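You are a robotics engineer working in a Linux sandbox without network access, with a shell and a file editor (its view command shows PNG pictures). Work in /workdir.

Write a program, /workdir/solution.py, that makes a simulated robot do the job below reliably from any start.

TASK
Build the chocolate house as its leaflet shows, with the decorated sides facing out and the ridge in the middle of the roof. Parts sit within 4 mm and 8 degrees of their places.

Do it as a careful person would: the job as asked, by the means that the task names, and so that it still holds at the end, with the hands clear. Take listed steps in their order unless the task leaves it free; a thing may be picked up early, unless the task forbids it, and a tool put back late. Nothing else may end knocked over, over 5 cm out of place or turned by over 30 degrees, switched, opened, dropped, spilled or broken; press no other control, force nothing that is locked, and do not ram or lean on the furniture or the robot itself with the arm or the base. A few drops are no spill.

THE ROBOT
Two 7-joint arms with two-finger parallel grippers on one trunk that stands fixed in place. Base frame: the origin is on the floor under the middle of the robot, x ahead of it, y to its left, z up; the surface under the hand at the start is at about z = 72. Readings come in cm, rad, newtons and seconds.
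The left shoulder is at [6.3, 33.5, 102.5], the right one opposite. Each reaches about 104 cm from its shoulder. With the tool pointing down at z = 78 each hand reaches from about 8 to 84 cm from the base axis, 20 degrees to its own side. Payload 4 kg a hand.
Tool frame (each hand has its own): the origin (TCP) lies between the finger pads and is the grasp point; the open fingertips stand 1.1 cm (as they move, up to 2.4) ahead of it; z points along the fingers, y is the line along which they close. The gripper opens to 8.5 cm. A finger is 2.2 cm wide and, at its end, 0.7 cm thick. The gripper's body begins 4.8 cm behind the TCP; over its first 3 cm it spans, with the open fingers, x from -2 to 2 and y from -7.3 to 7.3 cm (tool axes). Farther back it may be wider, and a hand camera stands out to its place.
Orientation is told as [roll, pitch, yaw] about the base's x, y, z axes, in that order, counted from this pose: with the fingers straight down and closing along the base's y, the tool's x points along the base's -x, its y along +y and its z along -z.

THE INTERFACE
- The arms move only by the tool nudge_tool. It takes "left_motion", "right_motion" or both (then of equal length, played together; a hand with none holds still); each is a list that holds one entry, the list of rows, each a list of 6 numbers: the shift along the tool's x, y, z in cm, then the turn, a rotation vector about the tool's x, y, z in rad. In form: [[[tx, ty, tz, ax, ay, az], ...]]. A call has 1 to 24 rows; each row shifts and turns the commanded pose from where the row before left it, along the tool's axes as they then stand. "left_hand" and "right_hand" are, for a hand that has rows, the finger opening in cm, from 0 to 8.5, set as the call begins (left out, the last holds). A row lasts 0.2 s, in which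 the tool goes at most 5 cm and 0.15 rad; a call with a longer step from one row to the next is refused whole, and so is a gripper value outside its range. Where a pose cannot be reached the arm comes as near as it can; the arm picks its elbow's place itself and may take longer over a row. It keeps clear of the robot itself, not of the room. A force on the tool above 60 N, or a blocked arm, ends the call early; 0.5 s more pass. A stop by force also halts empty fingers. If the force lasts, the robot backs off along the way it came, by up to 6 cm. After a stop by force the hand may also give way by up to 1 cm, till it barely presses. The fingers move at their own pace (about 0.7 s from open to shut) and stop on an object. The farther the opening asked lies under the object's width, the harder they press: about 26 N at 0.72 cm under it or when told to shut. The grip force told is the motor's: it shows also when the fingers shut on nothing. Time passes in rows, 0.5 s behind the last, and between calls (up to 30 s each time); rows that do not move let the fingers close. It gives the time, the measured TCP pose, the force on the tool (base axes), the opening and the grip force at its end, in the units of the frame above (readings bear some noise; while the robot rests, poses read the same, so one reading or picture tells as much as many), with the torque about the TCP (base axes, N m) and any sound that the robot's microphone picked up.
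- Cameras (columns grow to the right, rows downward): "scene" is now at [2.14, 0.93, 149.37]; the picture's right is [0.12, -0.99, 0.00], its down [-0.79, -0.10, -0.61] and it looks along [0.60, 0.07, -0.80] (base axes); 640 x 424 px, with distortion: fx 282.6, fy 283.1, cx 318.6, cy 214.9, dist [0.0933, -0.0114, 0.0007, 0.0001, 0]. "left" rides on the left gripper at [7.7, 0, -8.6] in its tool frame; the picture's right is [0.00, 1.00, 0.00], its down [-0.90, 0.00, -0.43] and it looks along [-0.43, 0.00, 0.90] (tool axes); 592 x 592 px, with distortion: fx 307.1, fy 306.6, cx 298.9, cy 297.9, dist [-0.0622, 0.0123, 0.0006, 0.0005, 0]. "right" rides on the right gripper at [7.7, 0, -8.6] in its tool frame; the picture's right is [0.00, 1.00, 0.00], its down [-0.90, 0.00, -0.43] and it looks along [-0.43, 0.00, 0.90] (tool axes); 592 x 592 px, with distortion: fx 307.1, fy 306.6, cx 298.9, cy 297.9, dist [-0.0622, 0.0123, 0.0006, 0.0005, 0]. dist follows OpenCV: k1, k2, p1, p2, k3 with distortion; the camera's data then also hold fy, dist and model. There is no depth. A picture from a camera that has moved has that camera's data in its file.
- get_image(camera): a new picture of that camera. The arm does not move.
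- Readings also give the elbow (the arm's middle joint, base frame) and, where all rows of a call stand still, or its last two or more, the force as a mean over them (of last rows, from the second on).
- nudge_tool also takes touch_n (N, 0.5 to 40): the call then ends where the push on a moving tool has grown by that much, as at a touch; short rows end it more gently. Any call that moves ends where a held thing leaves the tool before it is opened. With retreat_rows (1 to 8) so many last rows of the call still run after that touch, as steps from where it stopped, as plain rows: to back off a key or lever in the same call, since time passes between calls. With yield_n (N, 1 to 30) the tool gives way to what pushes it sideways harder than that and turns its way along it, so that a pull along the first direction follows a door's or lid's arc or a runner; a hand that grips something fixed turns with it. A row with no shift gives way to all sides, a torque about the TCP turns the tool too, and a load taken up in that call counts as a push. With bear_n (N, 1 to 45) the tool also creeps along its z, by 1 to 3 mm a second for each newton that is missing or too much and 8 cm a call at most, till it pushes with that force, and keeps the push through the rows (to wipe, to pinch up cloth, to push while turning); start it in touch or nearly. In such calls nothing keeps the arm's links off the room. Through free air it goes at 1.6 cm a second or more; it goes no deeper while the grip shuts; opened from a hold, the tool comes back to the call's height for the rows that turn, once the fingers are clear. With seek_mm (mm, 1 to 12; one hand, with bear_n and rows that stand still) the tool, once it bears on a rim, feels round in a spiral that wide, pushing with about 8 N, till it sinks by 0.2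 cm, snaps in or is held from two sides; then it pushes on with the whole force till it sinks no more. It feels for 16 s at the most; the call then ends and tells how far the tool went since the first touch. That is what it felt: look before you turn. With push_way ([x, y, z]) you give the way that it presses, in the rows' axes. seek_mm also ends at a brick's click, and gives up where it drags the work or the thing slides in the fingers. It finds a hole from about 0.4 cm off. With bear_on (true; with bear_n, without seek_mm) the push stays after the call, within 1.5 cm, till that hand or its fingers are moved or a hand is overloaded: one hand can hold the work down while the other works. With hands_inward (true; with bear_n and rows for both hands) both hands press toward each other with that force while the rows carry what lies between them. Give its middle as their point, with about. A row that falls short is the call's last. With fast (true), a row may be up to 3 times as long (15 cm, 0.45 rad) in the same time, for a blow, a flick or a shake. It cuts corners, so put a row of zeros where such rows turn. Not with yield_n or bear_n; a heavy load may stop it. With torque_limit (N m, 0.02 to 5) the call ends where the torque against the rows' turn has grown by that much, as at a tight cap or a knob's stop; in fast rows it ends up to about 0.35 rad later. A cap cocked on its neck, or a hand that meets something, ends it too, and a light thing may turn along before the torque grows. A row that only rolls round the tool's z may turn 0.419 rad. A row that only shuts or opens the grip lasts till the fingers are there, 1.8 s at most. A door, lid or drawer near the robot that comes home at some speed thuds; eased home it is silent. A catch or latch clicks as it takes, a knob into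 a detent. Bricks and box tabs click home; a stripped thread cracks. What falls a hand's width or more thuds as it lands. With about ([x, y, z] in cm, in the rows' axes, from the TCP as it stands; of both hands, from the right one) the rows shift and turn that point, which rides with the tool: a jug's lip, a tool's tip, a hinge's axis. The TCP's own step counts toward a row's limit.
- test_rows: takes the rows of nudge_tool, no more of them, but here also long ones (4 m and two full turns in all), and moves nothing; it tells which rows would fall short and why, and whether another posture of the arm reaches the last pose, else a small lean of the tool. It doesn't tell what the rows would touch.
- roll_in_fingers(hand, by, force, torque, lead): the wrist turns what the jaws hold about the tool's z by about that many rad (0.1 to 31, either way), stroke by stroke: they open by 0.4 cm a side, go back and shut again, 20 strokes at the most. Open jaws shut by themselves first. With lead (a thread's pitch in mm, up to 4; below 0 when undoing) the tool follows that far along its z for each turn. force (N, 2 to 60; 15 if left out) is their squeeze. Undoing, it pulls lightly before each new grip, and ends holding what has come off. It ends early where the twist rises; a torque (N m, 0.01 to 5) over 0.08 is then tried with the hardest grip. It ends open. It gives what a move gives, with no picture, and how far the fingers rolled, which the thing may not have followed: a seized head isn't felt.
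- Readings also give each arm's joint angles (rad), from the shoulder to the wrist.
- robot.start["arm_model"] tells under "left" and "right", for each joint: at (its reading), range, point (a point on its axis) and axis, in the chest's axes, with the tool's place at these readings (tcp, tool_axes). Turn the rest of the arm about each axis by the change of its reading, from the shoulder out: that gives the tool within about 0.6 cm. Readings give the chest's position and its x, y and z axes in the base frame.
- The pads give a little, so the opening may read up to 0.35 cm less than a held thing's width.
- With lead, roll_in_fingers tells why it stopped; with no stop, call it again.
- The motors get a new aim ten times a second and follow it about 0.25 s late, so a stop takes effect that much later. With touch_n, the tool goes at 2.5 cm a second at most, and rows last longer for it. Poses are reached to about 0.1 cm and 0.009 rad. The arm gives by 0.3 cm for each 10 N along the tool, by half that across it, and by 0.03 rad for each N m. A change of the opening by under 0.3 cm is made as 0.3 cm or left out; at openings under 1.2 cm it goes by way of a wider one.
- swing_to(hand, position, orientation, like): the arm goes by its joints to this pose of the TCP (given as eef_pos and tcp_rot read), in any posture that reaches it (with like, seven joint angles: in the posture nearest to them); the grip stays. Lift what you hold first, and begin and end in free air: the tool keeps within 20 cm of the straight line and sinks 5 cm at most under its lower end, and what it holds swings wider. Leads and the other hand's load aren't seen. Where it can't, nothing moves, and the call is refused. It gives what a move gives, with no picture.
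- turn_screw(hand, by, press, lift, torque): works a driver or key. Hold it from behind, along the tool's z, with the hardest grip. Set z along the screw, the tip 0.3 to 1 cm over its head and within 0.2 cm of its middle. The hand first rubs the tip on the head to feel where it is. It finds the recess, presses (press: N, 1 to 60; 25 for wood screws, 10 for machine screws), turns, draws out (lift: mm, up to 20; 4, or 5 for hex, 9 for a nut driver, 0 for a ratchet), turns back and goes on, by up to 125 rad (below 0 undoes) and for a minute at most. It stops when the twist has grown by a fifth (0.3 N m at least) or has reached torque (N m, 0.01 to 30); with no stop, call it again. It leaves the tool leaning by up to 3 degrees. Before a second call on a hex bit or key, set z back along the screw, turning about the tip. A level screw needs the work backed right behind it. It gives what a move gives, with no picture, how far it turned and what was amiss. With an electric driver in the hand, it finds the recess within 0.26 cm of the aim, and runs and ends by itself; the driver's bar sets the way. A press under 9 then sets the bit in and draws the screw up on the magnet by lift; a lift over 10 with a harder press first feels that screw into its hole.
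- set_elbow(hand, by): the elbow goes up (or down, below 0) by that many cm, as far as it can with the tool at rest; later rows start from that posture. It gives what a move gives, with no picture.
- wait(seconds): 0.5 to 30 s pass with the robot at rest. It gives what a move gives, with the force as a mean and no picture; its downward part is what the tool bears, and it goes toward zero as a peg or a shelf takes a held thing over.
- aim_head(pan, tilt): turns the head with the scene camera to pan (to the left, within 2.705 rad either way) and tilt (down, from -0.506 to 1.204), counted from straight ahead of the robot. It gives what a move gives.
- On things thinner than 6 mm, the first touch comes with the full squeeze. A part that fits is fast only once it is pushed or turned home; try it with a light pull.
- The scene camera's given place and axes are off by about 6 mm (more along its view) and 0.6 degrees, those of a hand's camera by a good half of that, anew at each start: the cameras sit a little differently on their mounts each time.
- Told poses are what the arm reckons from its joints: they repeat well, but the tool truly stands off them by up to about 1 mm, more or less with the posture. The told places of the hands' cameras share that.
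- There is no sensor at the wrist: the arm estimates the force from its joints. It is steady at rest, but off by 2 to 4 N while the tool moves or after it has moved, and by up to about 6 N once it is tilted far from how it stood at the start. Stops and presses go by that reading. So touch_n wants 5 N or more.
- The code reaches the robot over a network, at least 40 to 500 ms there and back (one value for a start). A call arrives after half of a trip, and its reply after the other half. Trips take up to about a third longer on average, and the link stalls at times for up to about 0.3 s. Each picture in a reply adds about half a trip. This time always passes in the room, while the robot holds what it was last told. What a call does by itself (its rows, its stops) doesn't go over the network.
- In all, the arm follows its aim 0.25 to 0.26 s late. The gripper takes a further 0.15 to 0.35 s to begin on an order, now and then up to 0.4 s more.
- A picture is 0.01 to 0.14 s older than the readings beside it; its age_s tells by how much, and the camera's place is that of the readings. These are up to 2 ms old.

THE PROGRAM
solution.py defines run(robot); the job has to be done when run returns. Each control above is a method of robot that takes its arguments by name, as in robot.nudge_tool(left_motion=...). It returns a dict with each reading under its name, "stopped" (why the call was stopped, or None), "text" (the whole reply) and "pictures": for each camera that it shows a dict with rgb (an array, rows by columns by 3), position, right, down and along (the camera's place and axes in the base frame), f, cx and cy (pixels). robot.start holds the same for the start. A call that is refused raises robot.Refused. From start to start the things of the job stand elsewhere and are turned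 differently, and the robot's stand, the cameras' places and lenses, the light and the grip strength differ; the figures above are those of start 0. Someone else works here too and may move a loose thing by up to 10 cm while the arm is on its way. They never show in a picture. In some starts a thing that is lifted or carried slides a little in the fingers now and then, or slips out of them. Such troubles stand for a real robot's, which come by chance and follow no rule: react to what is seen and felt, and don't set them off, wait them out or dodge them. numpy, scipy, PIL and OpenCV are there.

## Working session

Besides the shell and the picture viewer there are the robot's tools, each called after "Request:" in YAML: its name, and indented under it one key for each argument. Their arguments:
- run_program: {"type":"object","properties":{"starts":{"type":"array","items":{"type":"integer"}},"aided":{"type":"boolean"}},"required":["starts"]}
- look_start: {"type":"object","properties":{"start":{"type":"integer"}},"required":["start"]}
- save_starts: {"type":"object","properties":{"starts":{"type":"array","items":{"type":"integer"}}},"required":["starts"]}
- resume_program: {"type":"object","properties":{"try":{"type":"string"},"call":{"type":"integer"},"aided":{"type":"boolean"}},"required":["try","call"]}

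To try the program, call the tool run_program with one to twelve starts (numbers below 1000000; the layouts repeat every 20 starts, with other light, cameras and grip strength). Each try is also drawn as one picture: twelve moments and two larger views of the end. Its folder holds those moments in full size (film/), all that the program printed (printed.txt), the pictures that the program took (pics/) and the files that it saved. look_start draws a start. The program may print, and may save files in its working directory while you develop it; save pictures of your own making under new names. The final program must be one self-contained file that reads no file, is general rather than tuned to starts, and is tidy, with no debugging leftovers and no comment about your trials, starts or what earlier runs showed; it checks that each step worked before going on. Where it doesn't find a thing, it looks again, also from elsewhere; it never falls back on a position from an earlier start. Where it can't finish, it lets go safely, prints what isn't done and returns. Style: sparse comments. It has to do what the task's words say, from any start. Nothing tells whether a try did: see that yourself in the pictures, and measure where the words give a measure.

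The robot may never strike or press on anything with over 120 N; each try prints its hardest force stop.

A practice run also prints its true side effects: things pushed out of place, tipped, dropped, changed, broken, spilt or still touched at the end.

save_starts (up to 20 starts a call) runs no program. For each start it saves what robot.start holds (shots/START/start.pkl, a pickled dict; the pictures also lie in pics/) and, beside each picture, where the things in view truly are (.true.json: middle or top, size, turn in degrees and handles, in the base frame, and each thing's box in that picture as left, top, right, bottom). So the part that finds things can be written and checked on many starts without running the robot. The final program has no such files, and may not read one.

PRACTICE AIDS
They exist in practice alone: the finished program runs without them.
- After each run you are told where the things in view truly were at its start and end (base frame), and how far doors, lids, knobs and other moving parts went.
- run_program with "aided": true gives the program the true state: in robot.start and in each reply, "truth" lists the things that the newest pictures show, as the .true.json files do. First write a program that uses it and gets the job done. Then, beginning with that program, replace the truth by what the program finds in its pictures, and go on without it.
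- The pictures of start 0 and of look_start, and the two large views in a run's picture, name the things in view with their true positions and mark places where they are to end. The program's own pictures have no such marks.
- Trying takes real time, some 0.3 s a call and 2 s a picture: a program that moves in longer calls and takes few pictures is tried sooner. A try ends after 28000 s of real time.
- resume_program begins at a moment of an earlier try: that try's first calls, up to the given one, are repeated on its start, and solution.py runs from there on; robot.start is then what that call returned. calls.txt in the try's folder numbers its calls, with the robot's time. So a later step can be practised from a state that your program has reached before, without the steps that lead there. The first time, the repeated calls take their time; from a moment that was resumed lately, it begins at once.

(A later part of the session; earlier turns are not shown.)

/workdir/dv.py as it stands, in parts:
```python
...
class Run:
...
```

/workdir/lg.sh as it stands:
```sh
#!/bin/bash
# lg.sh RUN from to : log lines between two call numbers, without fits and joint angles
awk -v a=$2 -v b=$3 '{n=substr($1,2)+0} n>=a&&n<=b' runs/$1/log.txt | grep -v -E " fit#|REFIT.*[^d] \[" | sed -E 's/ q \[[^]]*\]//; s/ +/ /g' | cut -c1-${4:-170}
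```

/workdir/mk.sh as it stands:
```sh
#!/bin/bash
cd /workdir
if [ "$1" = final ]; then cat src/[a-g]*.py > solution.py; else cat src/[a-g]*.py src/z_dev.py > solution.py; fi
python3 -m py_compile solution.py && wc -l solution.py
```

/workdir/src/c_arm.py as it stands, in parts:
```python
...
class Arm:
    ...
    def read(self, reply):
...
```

```bash
cd /workdir && ./lg.sh 015_start51 296 380 200 | grep -v -E "travel#|watch|POSTED" | cut -c1-190
```

```text
[296 679s] nudge l 4 [35.36 27.82 76.91] d [0. 0. 0.] err [0.04 0.08 0.07] 0.0 w 3.45 F [-0.3, 1.7, 0.5] 
[297 680s] nudge l 3 [35.31 27.81 78.38] d [-0. 0. 1.5] err [-0.05 -0.01 -0.03] 0.0 w 3.45 F [-1.8, 1.7, -0.8] 
[297 680s] PUT#704 tree base [-8.2 -2.6 0. ] FACE 0.35
[298 682s] nudge l 2 [35.38 27.76 80.89] d [0. 0. 2.5] err [ 0.07 -0.05 0.01] 0.1 w 3.45 F [-1.9, 2.7, -1.1] 
[301 687s] nudge l 10 [47.16 20.78 80.82] d [13.14 -7.86 0.13] err [-1.36 0.88 -0.2 ] 7.2 w 0.0 F [-2.9, 0.6, -0.2] DEV DROP
[302 689s] TROUBLE in travel the tree slipped out of the fingers
[303 690s] nudge l 1 [47.16 20.78 80.82] d [0. 0. 0.] err [-0. 0. -0.] 0.0 w 0.0 F [-2.7, 0.5, -0.3] 
[304 694s] nudge l 14 [ 37.16 48.06 104.6 ] d [-10.05 27.07 23.9 ] err [ 0.05 0.21 -0.12] 0.6 w 0.0 F [-0.2, 1.4, -1.1] 
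[305 695s] nudge r 1 [38.04 2.39 94.71] d [-0. -0. 0.] err [0. 0. 0.] 0.0 w 8.47 F [-0.2, -2.4, -0.3] 
[306 700s] nudge r 24 [ 43.35 -36.46 102.84] d [ 5.4 -38.78 8.03] err [-0.09 -0.07 0.1 ] 0.3 w 8.47 F [1.0, -1.8, -0.5] 
[307 703s] nudge r 4 [ 36.99 -47.84 104.76] d [ -6.41 -11.46 1.97] err [ 0.05 0.08 -0.05] 0.3 w 8.47 F [0.3, -1.2, -1.3] 
[309 704s] LOCATE#707 18.8s tree 0.75 [49.29 22.16 73.21] [-0.65 0.05 -0.76] TRUE off [-1.11 -1.04 -0.29] yaw -161.0/111 tilt 100/57
[310 717s] nudge l 11 [51.62 30.82 88.08] d [ 14.51 -17.24 -16.36] err [-0.1 0.05 -0.14] 0.7 w 8.53 F [-3.2, 1.9, 0.1] 
[311 717s] LOCATE#719 11.2s tree 0.64 [50.65 24.32 74.31] [-0.64 0.72 0.28] TRUE off [0.25 1.12 0.81] yaw -161.0/167 tilt 100/101
[312 726s] nudge l 22 [50.26 19.63 92.03] d [ -1.38 -11.15 3.84] err [ 0.02 -0.04 0.11] 0.3 w 8.53 F [-2.0, 1.2, -1.2] 
[313 726s] LOCATE#731 16.8s tree 0.85 [50.42 23.21 73.46] [0.2 0.06 0.98] TRUE off [ 0.02 0.01 -0.04] yaw -161.0/130 tilt 100/101
[314 738s] nudge l 24 [47.89 20.21 90.83] d [-2.29 0.6 -1.21] err [-0.08 -0.02 0.01] 0.2 w 8.53 F [-0.7, 2.2, -2.4] 
[315 744s] nudge l 24 [46.45 22.38 90.85] d [-1.57 2.12 0.04] err [ 0.13 0.05 -0.02] 0.5 w 8.53 F [-0.4, 0.2, -1.4] 
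[316 746s] nudge l 8 [45.88 23.65 91.1 ] d [-0.5 1.26 0.22] err [-0.07 0.01 0.03] 0.2 w 8.53 F [-0.4, 1.9, -0.2] 
[317 749s] swing l [45.9 23.63 91.11] w 8.53 F [-2.0, 1.0, -2.7] 
[318 749s] LOCATE#743 32.0s tree 0.82 [50.42 23.21 73.49] [0.2 0.04 0.98] TRUE off [ 0.02 0.01 -0.01] yaw -161.0/130 tilt 100/100
[318 749s] FOUND tree [50.42 23.21 73.51] [0.2 0.05 0.98] [ 0.74 0.65 -0.18] TRUE off [0.02 0.01 0.01] yaw -161.0/130 tilt 100/100
[318 749s] CHOOSE#763 50.5s
[318 749s] TAKE#764 tree left cost 0.8 lean 0 at [48.31 21.37 74.03] grip [0.22 1.4 0.82] [-0.15 -0.95 0.26] [-0.99 0.16 0. ] -> [ 0.3 0.72 0.04 1.97 0.02 0.35 -1.01]
[319 777s] nudge l 16 [48.75 22.09 86.77] d [ 2.8 -1.52 -4.36] err [ 0.05 -0.02 0.02] 0.3 w 4.92 F [-3.0, 1.6, 0.9] 
[321 779s] nudge l 3 [48.7 22.12 82.64] d [-0.03 0.01 -4.01] err [-0.02 0.02 -0.12] 0.3 w 4.92 F [-2.1, 1.2, -0.2] 
[322 781s] nudge l 8 [48.65 22.15 78.81] d [-0.01 -0. -3.9 ] err [-0.04 0.03 0.07] 0.1 w 4.92 F [0.8, 1.3, 2.6] 
[324 784s] nudge l 9 [49. 22.09 75.17] d [ 0.34 -0.01 -3.66] err [ 0.01 -0.05 0.02] 0.1 w 4.92 F [-2.3, 1.1, 1.7] 
[325 786s] nudge l 4 [49. 22.09 75.18] d [0. 0. 0.] err [0. 0. 0.01] 0.1 w 3.48 F [-2.5, 1.2, 2.2] 
[326 787s] nudge l 3 [49.06 22.09 76.7 ] d [ 0. -0. 1.5] err [0.06 0. 0.02] 0.0 w 3.48 F [-1.4, 0.2, -2.1] 
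[326 787s] REVIEW
[328 789s] CHOOSE#779 13.7s
[328 789s] TAKE#780 tree right cost 4.4 lean 0 meet at [48.33 21.34 75.43] grip [ 0.26 -0.04 3.05] [-0.14 0.02 -0.99] [0.16 0.99 0. ] -> [ 0.61 0.76 -0.11 1.82 0.01 0.44 0.5 ]
[329 795s] nudge l 2 [49. 22.1 79.14] d [-0. 0. 2.5] err [-0.06 0.01 -0.06] 0.0 w 3.48 F [-0.6, 0.7, -2.1] 
[330 801s] nudge l 24 [47.43 23.66 88.21] d [-1.59 1.57 9.12] err [ 0.02 -0.01 -0.05] 0.4 w 3.48 F [-2.4, 2.1, -1.1] 
[331 804s] nudge l 12 [44.83 4.55 95.96] d [ -2.45 -19.11 7.68] err [-0.15 -0. 0.07] 0.1 w 3.48 F [-2.3, 2.9, -1.4] 
[332 807s] nudge l 13 [47.76 2.5 90.87] d [ 2.83 -2.06 -5.02] err [ 0.1 0.01 -0.07] 0.3 w 3.48 F [-2.5, 1.9, -0.3] 
[333 814s] nudge r 24 [48.38 -7.44 98.13] d [11.42 40.31 -6.56] err [-0.05 -0.01 -0.05] 0.5 w 4.88 F [-0.6, -3.7, -2.3] 
[334 815s] nudge r 1 [48.35 -6.54 98.19] d [ 0.08 0.98 -0.03] err [-0.11 -0.08 0.09] 0.4 w 4.88 F [-0.9, -5.6, -0.1] 
[336 815s] HOLD#785 [-0.05 -0.03 -0.06] [-0. -0.1 0. ] TRUE off [ 0.1 -0. -0.05] yaw -55.0/14 tilt 54/54
[337 818s] nudge r 2 [48.42 -4.73 95.6 ] d [-0.02 1.83 -2.52] err [ 0.09 -0.02 -0.07] 0.1 w 4.88 F [-0.5, -3.1, 0.4] 
[338 820s] nudge r 7 [48.32 -2.85 93.17] d [-0.1 1.85 -2.45] err [0. 0.03 0.02] 0.2 w 4.88 F [0.5, -3.9, 0.6] 
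[340 820s] HOLD#795 [ 0.01 -0.01 0. ] [ 0. -0. -0.] TRUE off [ 0.11 -0. -0.05] yaw -55.0/14 tilt 54/54
[341 823s] nudge r 9 [48.39 -0.04 91.15] d [ 0.04 2.82 -2.05] err [ 0.03 -0.01 0.03] 0.3 w 4.88 F [-1.7, -4.5, -0.4] 
[342 825s] nudge r 4 [48.4 -0.06 91.17] d [0. 0. 0.] err [ 0.01 -0.02 0.02] 0.1 w 3.35 F [-0.2, -4.7, 0.3] 
[343 827s] nudge l 4 [47.74 2.53 90.87] d [0. 0. 0.] err [0. 0. 0.] 0.1 w 4.92 F [-2.6, 0.9, -0.4] 
[344 829s] nudge l 6 [46.96 5.14 93.01] d [-0.81 2.65 2.13] err [ 0.03 -0.04 0.01] 0.1 w 4.92 F [-3.3, 0.3, 0.8] 
[344 829s] PUT#797 tree base [ 8.2 -2.6 0. ] FACE 0.03
[345 831s] nudge l 4 [47.19 13.16 93.04] d [0.29 7.99 0. ] err [-0.06 0.03 0.03] 0.1 w 4.92 F [0.1, 1.4, 0.4] 
[346 837s] nudge l 24 [41.98 43.11 94.81] d [-5.21 29.97 1.5 ] err [-0. -0.02 0.27] 0.2 w 4.92 F [-1.0, -0.1, -1.8] 
[347 838s] nudge l 4 [ 37.09 47.75 104.96] d [-4.86 4.7 10.19] err [-0.03 -0.06 -0.04] 0.3 w 4.92 F [-1.8, 0.3, -2.1] 
[348 844s] nudge r 24 [40.76 -4.39 82.03] d [-7.59 -4.33 -9.07] err [-0.05 -0.02 -0.04] 0.3 w 3.33 F [-0.3, -1.6, -0.7] 
[349 849s] nudge r 19 [42.63 -3.91 80.73] d [ 1.91 0.49 -1.35] err [-0.04 -0.01 0.05] 0.2 w 3.33 F [0.3, -4.2, -1.1] 
[350 854s] nudge l 15 [39.27 19.38 91.23] d [ 2.19 -28.4 -13.67] err [-0.04 0.04 -0.04] 0.1 w 8.53 F [-1.8, 2.5, 0.4] 
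[352 854s] HOLD#806 [-0.01 0.02 0.06] [ 0. -0. -0.] TRUE off [ 0. -0.14 -0.11] yaw 166.0/-102 tilt 1/1
[353 860s] nudge r 11 [42.4 0. 77.92] d [-0.3 3.88 -2.74] err [ 0.02 0.03 -0.06] 0.2 w 3.27 F [-0.4, -2.5, 0.2] 
[355 860s] HOLD#820 SLID [-0.51 0.05 0.67] [-0. 3.9 -0. ] TRUE off [-0.19 -0.59 -0.83] yaw 166.0/-102 tilt 0/4
[356 866s] nudge r 3 [42.51 0.48 78.75] d [0.15 0.48 0.78] err [-0.04 0. 0.05] 0.1 w 3.27 F [0.6, -2.7, -2.1] 
[358 866s] HOLD#834 [-0. 0. -0.] [-0. -0. 0.] TRUE off [-0.11 -0.58 -0.78] yaw 166.0/-102 tilt 4/0
[359 875s] nudge r 1 [42.62 0.44 78.62] d [ 0.05 -0. -0.07] err [ 0.06 -0.04 -0.06] 0.1 w 3.27 F [-0.2, -2.9, -0.6] 
[360 877s] nudge r 6 [42.59 0.49 77.62] d [-0.06 0.04 -1.19] err [0.03 0.01 0.19] 0.1 w 3.27 F [-0.2, -2.4, 2.2] 
[362 877s] HOLD#870 [-0.01 -0.02 0.02] [-0. 0.1 -0. ] TRUE off [-0.15 -0.67 -0.83] yaw 166.0/-102 tilt 4/0
[363 886s] nudge r 4 [42.55 0.53 77.51] d [0. 0. 0.] err [-0.04 0.04 -0.11] 0.4 w 4.88 F [-1.0, -2.7, 0.0] 
[364 888s] nudge r 6 [42.64 0.75 80.98] d [0.07 0.26 3.49] err [ 0.02 -0.04 -0.02] 0.0 w 4.88 F [1.3, -3.6, -1.5] 
[366 888s] SEATED#906
[367 897s] nudge l 1 [39.29 19.39 91.26] d [-0. 0. 0.] err [ 0. -0. 0.] 0.0 w 8.53 F [-1.6, 2.5, 0.7] 
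[368 901s] nudge l 16 [ 37.08 47.85 104.75] d [-2.18 28.46 13.46] err [-0.03 -0. 0.03] 0.3 w 8.53 F [0.1, 1.7, -1.0] 
[369 903s] nudge r 3 [42.61 0.72 85.97] d [ 0. -0. 5.] err [-0.03 -0.01 0.01] 0.1 w 4.88 F [-0.7, -2.9, -0.3] 
[370 909s] nudge r 22 [ 37.07 -47.83 104.63] d [ -5.52 -48.6 18.75] err [-0.02 0.05 -0.09] 0.3 w 4.88 F [-0.9, -2.2, -0.3] 
[371 916s] nudge l 24 [41. -7.71 90.74] d [ 4.01 -55.51 -13.93] err [-0.08 -0.01 -0.04] 0.3 w 8.53 F [-1.6, 2.0, 0.0] 
[372 918s] swing l [41.05 -7.67 90.77] w 8.53 F [-0.9, 0.8, -1.1] 
[374 924s] nudge l 14 [34.52 0.31 90.77] d [-6.57 7.96 0.01] err [ 0.04 0.02 -0.01] 0.1 w 8.53 F [-1.3, -0.4, -1.6] 
[375 924s] TROUBLE in check_seated the tree does not sit right
[376 932s] nudge l 1 [34.52 0.26 90.78] d [-0. -0. -0.] err [ 0. -0.05 0.01] 0.1 w 8.53 F [-1.4, -0.3, -1.9] 
[377 938s] nudge l 24 [43.82 33.93 98.32] d [ 9.27 33.7 7.48] err [ 0.03 -0.03 0.06] 0.2 w 8.53 F [-1.1, -0.2, -2.5] 
[378 942s] nudge l 17 [ 37.14 47.8 104.81] d [-6.7 13.89 6.45] err [ 0.02 -0.02 0.04] 0.4 w 8.53 F [0.1, 1.0, -1.7] 
[380 943s] LOCATE#970 21.1s tree 0.78 [40.13 -5.2 73.96] [ 0.91 -0.32 0.25] TRUE off [-0.47 -0. 0.56] yaw 158.0/3 tilt 99/96
```

```bash
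cd /workdir && python3 - <<'EOF'
from dv import *
r=Run('015_start51')
last=None
for i,tr in r.truth.items():
    s=[(x['centre'],x['tilt'],{k:v for k,v in x.items() if k not in('centre','tilt','yaw','name','box','size')}) for x in tr if x['name'].endswith('tree')]
    ex={k for x in tr for k in x}
    if ex!=last: print(i,ex); last=ex
print([x for x in r.truth[max(r.truth)] if x['name'].endswith('tree')])
EOF
grep -n -i -E "sound|heard|crack" runs/015_start51/log.txt | cut -c1-30,170-400; grep -i -E "crack|thud|click" runs/015_start51/calls.txt | head
```

```text
1 {'name', 'centre', 'yaw', 'tilt', 'foot_top_z', 'size'}
35 {'top_z', 'name', 'own_corners', 'centre', 'yaw', 'tilt', 'foot_top_z', 'size', 'lies_open', 'corners'}
37 {'name', 'centre', 'yaw', 'tilt', 'foot_top_z', 'size'}
43 {'top_z', 'name', 'own_corners', 'centre', 'yaw', 'tilt', 'foot_top_z', 'size', 'lies_open', 'corners'}
45 {'name', 'centre', 'yaw', 'tilt', 'foot_top_z', 'size'}
52 {'top_z', 'name', 'own_corners', 'centre', 'yaw', 'tilt', 'foot_top_z', 'size', 'lies_open', 'corners'}
56 {'name', 'centre', 'yaw', 'tilt', 'foot_top_z', 'size'}
94 {'top_z', 'name', 'own_corners', 'centre', 'yaw', 'tilt', 'foot_top_z', 'size', 'lies_open', 'corners'}
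96 {'name', 'centre', 'yaw', 'tilt', 'foot_top_z', 'size'}
113 {'top_z', 'name', 'own_corners', 'centre', 'yaw', 'tilt', 'foot_top_z', 'size', 'lies_open', 'corners'}
128 {'name', 'centre', 'yaw', 'tilt', 'foot_top_z', 'size'}
130 {'top_z', 'name', 'own_corners', 'centre', 'yaw', 'tilt', 'foot_top_z', 'size', 'lies_open', 'corners'}
131 {'name', 'centre', 'yaw', 'tilt', 'foot_top_z', 'size'}
132 {'top_z', 'name', 'own_corners', 'centre', 'yaw', 'tilt', 'foot_top_z', 'size', 'lies_open', 'corners'}
135 {'name', 'centre', 'yaw', 'tilt', 'foot_top_z', 'size'}
137 {'top_z', 'name', 'own_corners', 'centre', 'yaw', 'tilt', 'foot_top_z', 'size', 'lies_open', 'corners'}
167 {'name', 'centre', 'yaw', 'tilt', 'foot_top_z', 'size'}
169 {'top_z', 'name', 'own_corners', 'centre', 'yaw', 'tilt', 'foot_top_z', 'size', 'lies_open', 'corners'}
181 {'name', 'centre', 'yaw', 'tilt', 'foot_top_z', 'size'}
191 {'top_z', 'name', 'own_corners', 'centre', 'yaw', 'tilt', 'foot_top_z', 'size', 'lies_open', 'corners'}
225 {'name', 'centre', 'yaw', 'tilt', 'foot_top_z', 'size'}
228 {'top_z', 'name', 'own_corners', 'centre', 'yaw', 'tilt', 'foot_top_z', 'size', 'lies_open', 'corners'}
237 {'name', 'centre', 'yaw', 'tilt', 'foot_top_z', 'size'}
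[{'name': 'chocolate tree', 'centre': [42.5, 0.2, 76.4], 'size': [3.6, 3.6, 7.3], 'yaw': -12.0, 'tilt': 0, 'foot_top_z': [72.8, 80.1]}, {'name': 'chocolate tree', 'centre': [46.1, 16.2, 76.4], 'size': [3.6, 3.6, 7.3], 'yaw': -102.0, 'tilt': 0, 'foot_top_z': [72.8, 80.1]}]
```

```bash
cd /workdir && grep -l -i -E "thud|crack|snap |microphone" runs/*/log.txt runs/*/calls.txt runs/*/printed.txt 2>/dev/null | head; head -c 900 runs/015_start51/calls.txt; echo; ./lg.sh 015_start51 380 690 200 | grep -E "stopped|TROUBLE|TAKE|PUT|SLID|FOUND|DROP|DONE|0\. 0\. 0\.\] err.* w [0-3]" | cut -c1-200
```

```text
runs/014_start39/log.txt
runs/015_start55/log.txt
1 0.9 s nudge_tool
2 5.9 s nudge_tool
3 6.9 s nudge_tool
4 12.6 s nudge_tool
5 16.8 s nudge_tool
6 18.1 s aim_head
7 18.4 s get_image
8 21.8 s aim_head
9 22.1 s get_image
10 26.2 s aim_head
11 26.5 s get_image
12 30.0 s aim_head
13 30.3 s get_image
14 33.2 s aim_head
15 33.5 s get_image
16 40.8 s nudge_tool
17 41.0 s get_image
18 46.5 s nudge_tool
19 46.7 s get_image
20 50.5 s nudge_tool
21 50.7 s get_image
22 52.3 s nudge_tool
23 56.6 s nudge_tool
24 61.6 s nudge_tool
25 61.9 s get_image
26 67.4 s nudge_tool
27 67.6 s get_image
28 71.6 s nudge_tool
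29 74.5 s swing_to
30 74.7 s get_image
31 76.3 s nudge_tool
32 82.2 s nudge_tool
33 83.4 s aim_head
34 83.7 s get_image
35 88.7 s nudge_tool
36 92.7 s nudge_tool
37 92.9 s get_image
38 95.6 s nudge_tool
39 100.0 s nudge_tool
40 100.2 s get_image
41 102.6 s nudge_tool
42 104.0 s nudge_tool
43 105.6 s nudge_tool
44 110.4 s nudge_tool
45 112.3 s
[386 979s] FOUND tree [40.56 -5.19 73.58] [-0.3 -0.06 0.95] [-0.28 -0.95 -0.14] TRUE off [-0.04 0.01 0.18] yaw 158.0/-19 tilt 99/98
[386 979s] TAKE#1027 tree left cost 5.9 lean 0 at [41.35 -2.49 73.99] grip [0.29 1.85 2.28] [-0.14 -0.86 -0.5 ] [-0.99 0.16 0. ] -> [-0.34 1.17 -0.24 1.57 -0.68 1.17 2.63]
[395 1015s] nudge l 4 [40.57 -4.66 75.3 ] d [0. 0. 0.] err [ 0. -0.05 0.08] 0.1 w 3.4 F [-1.6, -0.8, -0.1] 
[396 1017s] PUT#1037 tree base [-8.2 -2.6 0. ] FACE 0.29
[406 1039s] nudge l 7 [46.87 18.23 76.55] d [-0.08 -0.03 -1.31] err [-0.01 -0.02 0.59] 0.4 w 3.4 F [-2.2, 0.5, 1.4] stopped in row 7 (left hand): the force on the tool changed by as much as was asked;
[411 1046s] nudge l 7 [46.85 18.16 76.52] d [ 0.04 -0.05 -1.21] err [-0.01 -0.1 0.58] 0.3 w 3.4 F [-3.4, 1.1, 2.2] stopped in row 7 (left hand): the force on the tool changed by as much as was asked; 
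[419 1059s] nudge l 6 [46.85 18.38 76.56] d [-0.04 0.05 -1.11] err [0.1 0.08 0.61] 0.3 w 3.4 F [-1.6, 0.8, 2.3] stopped in row 6 (left hand): the force on the tool changed by as much as was asked; the
[427 1071s] nudge l 7 [47.08 18.31 76.55] d [ 0. 0. -1.29] err [ 0.01 -0. 0.46] 0.1 w 3.4 F [-2.1, 0.1, 3.5] stopped in row 7 (left hand): the force on the tool changed by as much as was asked; the co
[435 1081s] nudge l 6 [46.98 18.32 76.53] d [ 0.02 0.02 -1.14] err [-0.02 0. 0.44] 0.3 w 3.4 F [-1.1, 1.0, 2.5] stopped in row 6 (left hand): the force on the tool changed by as much as was asked; the
[440 1089s] nudge l 7 [46.8 18.38 76.53] d [-0.02 -0.03 -1.3 ] err [ 0. -0.01 0.45] 0.2 w 3.4 F [-2.4, 0.7, 2.5] stopped in row 7 (left hand): the force on the tool changed by as much as was asked; th
[445 1096s] nudge l 7 [46.89 18.44 76.55] d [ 0.01 0.03 -1.23] err [-0.02 -0.03 0.5 ] 0.2 w 3.4 F [-1.8, 0.8, 2.6] stopped in row 7 (left hand): the force on the tool changed by as much as was asked; 
[450 1102s] nudge l 7 [46.86 18.26 76.53] d [-0.03 -0. -1.21] err [-0.03 0. 0.45] 0.3 w 3.4 F [-0.7, 1.6, 2.3] stopped in row 7 (left hand): the force on the tool changed by as much as was asked; the 
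[458 1114s] nudge l 7 [46.61 18.41 76.54] d [-0.02 0.03 -1.29] err [-0.02 -0.06 0.47] 0.3 w 3.4 F [-3.1, 0.8, 2.5] stopped in row 7 (left hand): the force on the tool changed by as much as was asked; 
[466 1127s] nudge l 7 [47.27 18.26 76.54] d [ 0.03 0.08 -1.23] err [0.12 0.02 0.48] 0.4 w 3.4 F [-1.6, 0.9, 4.3] stopped in row 7 (left hand): the force on the tool changed by as much as was asked; th
[467 1128s] TROUBLE in put the tree does not go in
[467 1128s] PUT#1264 tree base [ 8.2 -2.6 0. ] FACE 0.52
[480 1168s] nudge l 7 [41.21 -1.25 76.54] d [ 0.04 0.04 -1.22] err [-0.02 -0. 0.7 ] 0.4 w 3.4 F [0.7, 0.3, 0.0] stopped in row 6 (left hand): the force on the tool changed by as much as was asked; the
[485 1176s] nudge l 6 [41.36 -1.1 76.39] d [-0.03 -0.04 -1.17] err [0.08 0.09 0.63] 0.3 w 3.4 F [0.5, 0.4, -1.8] stopped in row 6 (left hand): the force on the tool changed by as much as was asked; th
[493 1191s] nudge l 7 [41.47 -1.19 75.8 ] d [ 0. -0.14 -1.24] err [0.07 0.06 0.1 ] 0.2 w 3.4 F [0.4, 0.6, -1.0] stopped in row 7 (left hand): the force on the tool changed by as much as was asked; the
[499 1200s] DONE tree TRUE off [0.02 0.01 0.02] yaw -13.0/167 tilt 0/0
[499 1200s] TAKE#1386 tree left cost 1.2 lean 0 at [30.47 35.11 73.51] grip [-0.09 0.55 3.29] [ 0.04 -0.26 -0.97] [-0.99 -0.16 -0. ] -> [ 0.06 0.74 -0.2 1.97 -0.3 0.42 1.7 ]
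[508 1233s] nudge l 4 [31.11 35.2 76.82] d [0. 0. 0.] err [ 0. 0.02 -0.08] 0.2 w 3.48 F [-1.5, 0.7, 0.6] 
[509 1234s] PUT#1397 tree base [-8.2 -2.6 0. ] FACE 0.35
[513 1242s] nudge l 10 [41.1 23.43 80.41] d [ 14.21 -14.18 0.11] err [-4.22 2.45 -0.55] 14.6 w 0.0 F [-1.0, 2.1, -1.6] DEV DROP
[514 1243s] TROUBLE in travel the tree slipped out of the fingers
[529 1303s] FOUND tree [41.28 22.13 73.52] [ 0.07 0.95 -0.3 ] [ 0.98 -0.12 -0.18] TRUE off [-0.02 0.03 0.02] yaw -146.0/-127 tilt 100/100
[529 1303s] TAKE#1457 tree left cost 7.2 lean 0 at [38.5 22.48 74.03] grip [-1.85 -0.29 2.28] [ 0.86 0.14 -0.5 ] [ 0.16 -0.99 -0. ] -> [-0.56 1.16 -0.39 1.84 -0.83 0.84 2.72]
[538 1335s] nudge l 4 [40.9 22.5 75.41] d [0. 0. 0.] err [ 0. -0.01 0. ] 0.0 w 3.52 F [-1.0, 2.5, 0.8] 
[539 1337s] PUT#1468 tree base [-8.2 -2.6 0. ] FACE 0.61
[548 1356s] nudge l 7 [46.21 18.13 76.43] d [ 0.08 -0. -1.32] err [-0.01 0.02 0.81] 0.2 w 3.52 F [-1.6, 1.7, 0.4] stopped in row 6 (left hand): the force on the tool changed by as much as was asked; t
[553 1363s] nudge l 6 [46.18 18.09 76.48] d [-0.06 0. -1.19] err [-0. -0.04 0.84] 0.4 w 3.52 F [-1.4, 0.6, 1.0] stopped in row 5 (left hand): the force on the tool changed by as much as was asked; the
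[561 1374s] nudge l 7 [46.06 18.1 76.46] d [-0.08 -0.02 -1.23] err [-0.01 -0.04 0.84] 0.2 w 3.52 F [-0.4, 1.0, 0.8] stopped in row 6 (left hand): the force on the tool changed by as much as was asked;
[569 1386s] nudge l 7 [46.31 18.11 76.4 ] d [-0.07 0.05 -1.34] err [-0.02 -0.06 0.8 ] 0.2 w 3.52 F [-1.8, 2.6, 0.7] stopped in row 5 (left hand): the force on the tool changed by as much as was asked;
[577 1397s] nudge l 7 [46.18 18.11 76.42] d [-0.01 0.07 -1.26] err [0.01 0.05 0.82] 0.3 w 3.52 F [-0.5, 0.7, 2.0] stopped in row 5 (left hand): the force on the tool changed by as much as was asked; t
[585 1408s] nudge l 7 [46.23 18.23 76.55] d [ 0.01 0.04 -1.35] err [ 0.04 -0.02 0.97] 0.3 w 3.52 F [-3.0, 1.9, 1.2] stopped in row 4 (left hand): the force on the tool changed by as much as was asked;
[590 1415s] nudge l 7 [46.24 18.12 76.4 ] d [-0.01 0.01 -1.22] err [-0.04 -0.01 0.82] 0.6 w 3.52 F [0.5, 1.8, 1.4] stopped in row 5 (left hand): the force on the tool changed by as much as was asked; 
[595 1422s] nudge l 7 [46.16 18.12 76.41] d [ 0. -0.02 -1.22] err [ 0.06 -0.04 0.84] 0.5 w 3.52 F [0.0, 1.1, 1.5] stopped in row 5 (left hand): the force on the tool changed by as much as was asked; t
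[603 1434s] nudge l 7 [45.94 18.1 76.48] d [-0.06 0.03 -1.24] err [-0.03 -0.06 0.89] 0.4 w 3.52 F [-0.1, 0.4, 2.5] stopped in row 5 (left hand): the force on the tool changed by as much as was asked; 
[611 1448s] nudge l 7 [46.41 18.07 75.78] d [-0.01 -0.01 -1.3 ] err [-0.02 -0.05 0.2 ] 0.2 w 3.52 F [-1.5, 1.8, 2.3] stopped in row 7 (left hand): the force on the tool changed by as much as was asked
[617 1457s] DONE tree TRUE off [-0.03 -0.04 0.01] yaw -102.0/-102 tilt 0/0
[617 1457s] TAKE#1641 fence left cost 0.9 lean 0 at [41.2 36.59 73.54] grip [0. 0. 2.68] [ 0. 0. -1.] [-1. -0. -0.] -> [ 0.68 0.74 -0.05 1.88 0.06 0.53 -0.55]
[627 1488s] PUT#1652 fence base [ 5.2 -6.9 0. ] FACE 0.50
[643 1518s] DONE fence TRUE off [ 0.02 -0.03 -0.05] yaw 77.0/78 tilt 0/0
[643 1518s] TAKE#1697 fence left cost 1.1 lean 0 at [36.06 36.12 73.51] grip [0. 0.19 2.67] [ 0. -0.14 -0.99] [-1. -0. -0.] -> [ 0.54 0.65 0.03 2.16 0.12 0.19 -0.41]
[657 1561s] PUT#1708 fence base [-5.2 -6.9 0. ] FACE 0.64
[672 1587s] DONE fence TRUE off [ 0.04 0.02 -0.02] yaw 78.0/78 tilt 0/0
```

View /workdir/runs/015_start51/film.png

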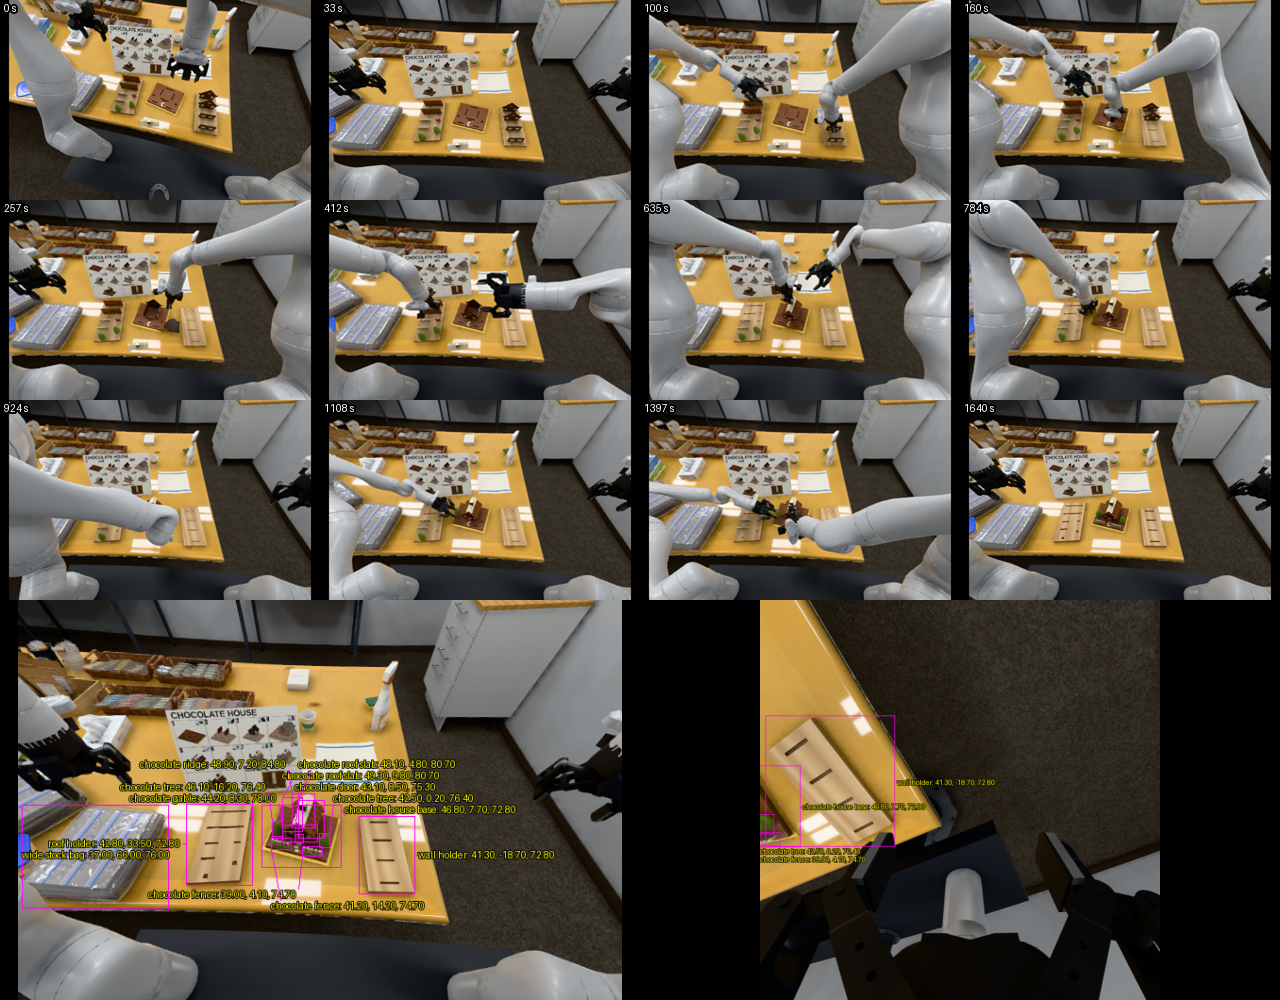

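```bash
cd /workdir && grep -i -E "thud|crack|snap |microphone" runs/015_start55/log.txt runs/014_start39/log.txt | cut -c1-60,200-500; cat > solution.py <<'EOF'
def run(robot):
    print(robot.start["text"][-300:])
EOF
```

```text
runs/015_start55/log.txt:[312 695s]     nudge r 24 [59.31 -3OP heard: thud
runs/014_start39/log.txt:[380 976s]     nudge l 24 [42.93  4stopped in row 21 (left hand): the held thing left the tool; the commanded pose is now the measured one heard: thud
```

Request:
resume_program:
  try: "015_start51"
  call: 346

```text
start 51: the program ran to its end; ended at 840 s after 0 calls; force stops 0; side effects: none; picture: runs/016_start51/film.png
truly, at the start (base frame, cm): chocolate house base middle [46.9, 7.8, 72.8], turned -102.0 degrees; chocolate gable middle [51.8, -18.2, 78.0], turned -87.0 degrees; chocolate gable middle [44.8, -18.6, 78.0], turned -87.0 degrees; chocolate wall middle [37.8, -18.9, 75.6], turned -87.0 degrees; chocolate wall middle [30.8, -19.2, 75.6], turned -87.0 degrees; chocolate door middle [41.8, 28.6, 75.3], turned -85.0 degrees; chocolate tree middle [34.8, 27.6, 76.4], turned -85.0 degrees; chocolate tree middle [30.5, 35.0, 76.4], turned -85.0 degrees; chocolate fence middle [41.2, 36.6, 74.7], turned -85.0 degrees; chocolate fence middle [36.0, 36.1, 74.7], turned -85.0 degrees; chocolate roof slab middle [54.0, 34.4, 76.2], turned -85.0 degrees; chocolate roof slab middle [47.6, 33.9, 76.2], turned -85.0 degrees; chocolate ridge middle [27.0, 13.8, 74.2], turned -172.0 degrees; chocolate house leaflet middle [72.7, 31.2, 85.3], turned -81.0 degrees; roof holder middle [42.8, 33.5, 72.8], turned -85.0 degrees; wall holder middle [41.3, -18.7, 72.8], turned -87.0 degrees
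truly, at the end (base frame, cm): chocolate house base middle [46.9, 7.8, 72.8], turned -102.0 degrees; chocolate gable middle [44.2, 8.3, 78.0], turned -102.0 degrees; chocolate gable middle [53.5, 6.3, 78.0], turned 78.0 degrees; chocolate wall middle [48.0, 3.2, 75.6], turned -13.0 degrees; chocolate door middle [43.1, 8.6, 75.3], turned -103.0 degrees; chocolate tree middle [62.6, 21.5, 73.5], turned -158.0 degrees; chocolate tree middle [30.5, 35.0, 76.4], turned -85.0 degrees; chocolate fence middle [41.2, 36.6, 74.7], turned -85.0 degrees; chocolate fence middle [36.0, 36.2, 74.7], turned -85.0 degrees; chocolate roof slab middle [49.3, 9.9, 80.7], turned 168.0 degrees; chocolate roof slab middle [48.2, 4.8, 80.7], turned -12.0 degrees; chocolate ridge middle [48.9, 7.3, 84.8], turned -102.0 degrees; roof holder middle [42.8, 33.5, 72.8], turned -85.0 degrees; wall holder middle [41.3, -18.7, 72.8], turned -87.0 degrees; wide stock bag middle [37.0, 66.0, 76.0], turned 86.0 degrees; chocolate house leaflet middle [72.7, 31.2, 85.3], turned -81.0 degrees
nt angles: [0.185, 0.709, 0.009, 1.763, -1.155, 1.068, -2.201]
right_elbow: [33.01, -28.51, 134.4]
left joints allow a turn about the tool's z of: [3.84, -3.665]
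chest position: [0.01, -0.0, 102.47]
chest axes: [[1.0, 0.0, 0.0], [0.0, 1.0, -0.0001], [0.0, 0.0001, 1.0]]
head pan, tilt: [0.051, 0.922]
```

```bash
cd /workdir && ./mk.sh && grep -E "TAKE.*meet" runs/*/log.txt | sed -E 's/ +/ /g' | cut -c1-190
```

```text
1921 solution.py
runs/012_start22/log.txt:[98 224s] TAKE#137 wall left cost 6.4 lean 0 meet at [48.26 -2.19 75.43] grip [-3.88 0. 4.24] [ 0.87 0. -0.5 ] [0. 1. 0.] q [-0.26 0.49 -0.87 2.07 -0.27 0.18 2.62] -
runs/012_start24/log.txt:[94 216s] TAKE#149 wall left cost 9.3 lean 0 meet at [ 64.37 -13.57 75.21] grip [3.88 0. 4.24] [-0.87 0. -0.5 ] [0. 1. 0.] q [ 0.13 0.51 -0.1 1.87 -1. 0.85 0.2 ] -> 
runs/012_start24/log.txt:[212 456s] TAKE#314 gable left cost 3.0 lean 0 meet at [ 73.49 -15.08 75.3 ] grip [0.62 0. 8.43] [-0.14 0. -0.99] [-0. -1. -0.] q [-0.1 0.42 -0.74 2.13 0.06 0.06 1.9
runs/013_start28/log.txt:[152 328s] TAKE#281 gable left cost 3.5 lean 0 meet at [51.48 -4.97 75.75] grip [0. 0. 9.11] [ 0. 0. -1.] [0. 1. 0.] q [ 0.26 0.35 -0.1 2.07 -1.18 0.49 0.07] -> [ 0.
runs/013_start28/log.txt:[424 914s] TAKE#741 fence right cost 9.5 lean 0 meet at [61.45 18.06 74.99] grip [-0.43 0. 4.03] [ 0.14 0. -0.99] [-0. -1. -0.] q [-0.14 1.09 -0.23 1.88 1.67 -1.35 1
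runs/013_start29/log.txt:[202 464s] TAKE#344 roof slab right cost 4.2 lean 0 meet at [51.71 18.35 75.58] grip [-0.97 0. 5.63] [ 0.26 0. -0.97] [-0. -1. -0.] q [ 0.14 0.72 -0.12 1.63 -0.78 1.
runs/013_start30/log.txt:[148 340s] TAKE#256 gable left cost 2.8 lean 0 meet at [63.03 -4.69 75.49] grip [0.62 0. 8.43] [-0.14 0. -0.99] [-0. -1. -0.] q [-0.1 0.42 -0.74 2.13 0.06 0.06 1.93]
runs/013_start31/log.txt:[186 393s] TAKE#360 door right cost 13.5 lean 0 meet at [42.76 21. 73.98] grip [ 0. -1.09 3.19] [ 0. 0.71 -0.71] [-1. -0. -0.] q [-0. 1.01 -0.16 1.46 -1.03 1.46 -0.8
runs/013_start33/log.txt:[261 568s] TAKE#444 roof slab right cost 8.5 lean 0 meet at [54.97 17.24 81.27] grip [1.26 0. 6.46] [-0.71 0. -0.71] [-0. -1. -0.] q [-0.24 1.13 -0.36 2.25 1.2 -1.26
runs/013_start33/log.txt:[456 1024s] TAKE#862 fence right cost 12.4 lean 0 meet at [39.57 5.5 76.19] grip [0.43 0. 4.03] [-0.14 0. -0.99] [0. 1. 0.] q [-0.11 1.26 -0.2 2.33 -1.78 1.57 0.63] 
runs/013_start35/log.txt:[201 467s] TAKE#371 door left cost 13.3 lean 0 meet at [ 81.99 -11.03 73.76] grip [0. 0. 5.56] [ 0. 0. -1.] [0. 1. 0.] q [-0.06 0.79 -0.11 1.94 -1.39 1.17 0.81] -> [
runs/014_start39/log.txt:[285 726s] TAKE#663 tree right cost 5.3 lean 0 meet at [36.8 22.59 77.18] grip [-0.12 -0.23 3.05] [ 0.06 0.12 -0.99] [-0.89 0.45 0. ] q [-0.48 1. -1.13 1.96 -0.07 0.
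runs/014_start39/log.txt:[405 1065s] TAKE#917 fence right cost 7.4 lean 0 meet at [44. 6.98 73.77] grip [0.43 0. 4.03] [-0.14 0. -0.99] [0. 1. 0.] q [-0.11 0.54 -0.75 2.05 -0.11 0.11 2.18] -
runs/015_start46/log.txt:[258 745s] TAKE#550 door right cost 10.8 lean 0 meet at [47.26 13.47 73.91] grip [0. 0. 4.76] [ 0. 0. -1.] [0. 1. 0.] q [ 0.12 0.75 -0.13 1.47 -0.75 1.24 0.6 ] -> [ 
runs/015_start47/log.txt:[147 307s] TAKE#339 gable left cost 3.3 lean 0 meet at [ 46.34 -23.84 74.93] grip [-0.62 0. 8.43] [ 0.14 0. -0.99] [0. 1. 0.] q [ 0.2 0.55 -0.11 1.68 -0.72 0.95 0.31
runs/015_start48/log.txt:[100 251s] TAKE#217 wall left cost 4.5 lean 0 meet at [ 55.8 -22.42 75.4 ] grip [-2.84 0. 4.42] [ 0.14 0. -0.99] [0. 1. 0.] q [-0.22 0.53 -0.88 2.07 -0.02 0.19 2.63]
runs/015_start50/log.txt:[133 328s] TAKE#315 gable right cost 2.9 lean 0 meet at [54.79 9.02 75.39] grip [0.62 0. 8.43] [-0.14 0. -0.99] [0. 1. 0.] q [-0.11 0.43 -0.68 2.06 -0.57 0.21 2.62] 
runs/015_start50/log.txt:[219 541s] TAKE#541 gable left cost 2.7 lean 0 meet at [61.14 -3.93 75.4 ] grip [-0.62 0. 8.43] [ 0.14 0. -0.99] [-0. -1. -0.] q [ 0.13 0.7 -0.12 1.49 -0.73 1.21 0.3
runs/015_start51/log.txt:[145 326s] TAKE#351 gable left cost 2.8 lean 0 meet at [43.07 -4.25 74.89] grip [0. 0. 9.11] [ 0. 0. -1.] [0. 1. 0.] q [ 0.26 0.35 -0.1 2.07 -1.18 0.49 0.07] -> [ 0.
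runs/015_start51/log.txt:[328 789s] TAKE#780 tree right cost 4.4 lean 0 meet at [48.33 21.34 75.43] grip [ 0.26 -0.04 3.05] [-0.14 0.02 -0.99] [0.16 0.99 0. ] q [ 0.13 0.72 -0.1 1.76 -1.1 1.
runs/015_start52/log.txt:[177 450s] TAKE#386 door right cost 13.2 lean 0 meet at [56.61 19.86 73.74] grip [ 0. -1.09 3.19] [ 0. 0.71 -0.71] [-1. -0. -0.] q [-0. 1.01 -0.16 1.46 -1.03 1.46 -0
runs/015_start52/log.txt:[352 931s] TAKE#755 tree right cost 4.4 lean 0 meet at [45.07 26.85 77.12] grip [-0.04 -0.26 3.05] [ 0.02 0.14 -0.99] [ 0.99 -0.16 -0. ] q [ 0.13 0.65 -0.08 2.01 -1.
runs/015_start53/log.txt:[204 454s] TAKE#450 roof slab right cost 3.7 lean 0 meet at [59.32 2.02 75.79] grip [-0.51 0. 5.62] [ 0.14 0. -0.99] [0. 1. 0.] q [ 0.22 0.86 -0.08 1.19 -0.61 1.49 -
runs/015_start53/log.txt:[501 1298s] TAKE#1154 fence left cost 8.4 lean 0 meet at [40.6 -2.63 74.03] grip [-0.43 0. 4.03] [ 0.14 0. -0.99] [-0. -1. -0.] q [ 0.41 0.27 -0.2 2.1 -0.57 0.4 2.52
runs/015_start54/log.txt:[74 194s] TAKE#150 wall left cost 4.4 lean 0 meet at [ 60.41 -22.69 74.05] grip [-3.62 0. 6.17] [ 0.26 0. -0.97] [-0. -1. -0.] q [ 0.12 0.57 -0.11 1.73 -0.83 1.05 0.
runs/015_start55/log.txt:[133 336s] TAKE#261 wall left cost 4.2 lean 0 meet at [ 61.55 -15.97 74.67] grip [2.98 0. 5.41] [-0.14 0. -0.99] [-0. -1. -0.] q [ 0.3 0.4 -0.08 2.08 -1.22 0.52 -2.3
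```

```bash
cd /workdir && python3 - <<'EOF'
import glob,re
for f in sorted(glob.glob('runs/01[2-5]*/log.txt')):
    L=open(f).read().split('\n');out=[]
    for i,l in enumerate(L):
        if 'TAKE' in l and ' tree ' in l:
            g=re.search(r'grip (\[.*?\]) (\[.*?\])',l)
            for m in L[i+1:i+90]:
                if 'd [0. 0. 0.]' in m and 'nudge' in m and ' 4 [' in m:
                    out.append('%s%s w%s'%('MEET ' if 'meet' in l else '',re.sub(' +',' ',g.group(2)).split()[-1 if g.group(2)[-2]!=' ' else -2].strip(']'),re.search(r' w (\S+)',m).group(1)));break
    print(f[5:17],' | '.join(out))
EOF
```

```text
012_start20/ 
012_start21/ -0.97 w3.46
012_start22/ -0.99 w3.48 | -0.97 w3.48
012_start23/ 
012_start24/ 
012_start25/ 
012_start26/ 
012_start27/ 
013_start28/ -0.99 w3.48 | -0.71 w3.52 | -1. w3.48
013_start29/ -0.97 w3.46
013_start30/ 
013_start31/ -0.97 w3.48 | -0.5 w3.52 | -0.97 w3.48
013_start32/ -0.99 w3.49 | -0.99 w3.49
013_start33/ -0.99 w3.47 | -0.99 w3.47
013_start34/ 
013_start35/ -0.99 w3.52 | -1. w3.48
014_start36/ -0.99 w3.48 | -0.99 w3.48
014_start37/ -0.97 w3.46 | -0.99 w3.46
014_start38/ -0.97 w3.49 | -0.99 w3.49
014_start39/ -0.99 w3.48 | 0.5 w3.48 | MEET -0.99 w3.51 | -0.99 w3.48
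014_start40/ -0.99 w3.48 | -0.99 w3.48
014_start41/ -0.97 w3.48 | -0.99 w3.48
014_start42/ -0.97 w3.46 | -0.99 w3.46
014_start43/ -0.97 w3.47 | -0.99 w3.47
014_start44/ -0.99 w3.47 | -1. w3.45
014_start45/ -0.99 w3.47 | -0.99 w3.47
015_start46/ -0.99 w3.48 | -0.99 w3.48
015_start47/ -0.99 w3.48 | -0.99 w3.48
015_start48/ -0.99 w3.48 | -1. w3.48
015_start49/ 
015_start50/ -0.99 w3.49 | -0.99 w3.44
015_start51/ -0.97 w3.45 | 0.26 w3.48 | MEET -0.99 w3.35 | -0.5 w3.4 | -0.97 w3.48 | -0.5 w3.52
015_start52/ -0.99 w3.47 | 0.26 w3.53 | MEET -0.99 w3.53 | -0.99 w3.53
015_start53/ -0.99 w3.46 | -0.5 w3.46 | -0.5 w3.46 | -0.99 w3.46
015_start54/ -0.99 w3.48 | -0.99 w3.48
015_start55/ 
```

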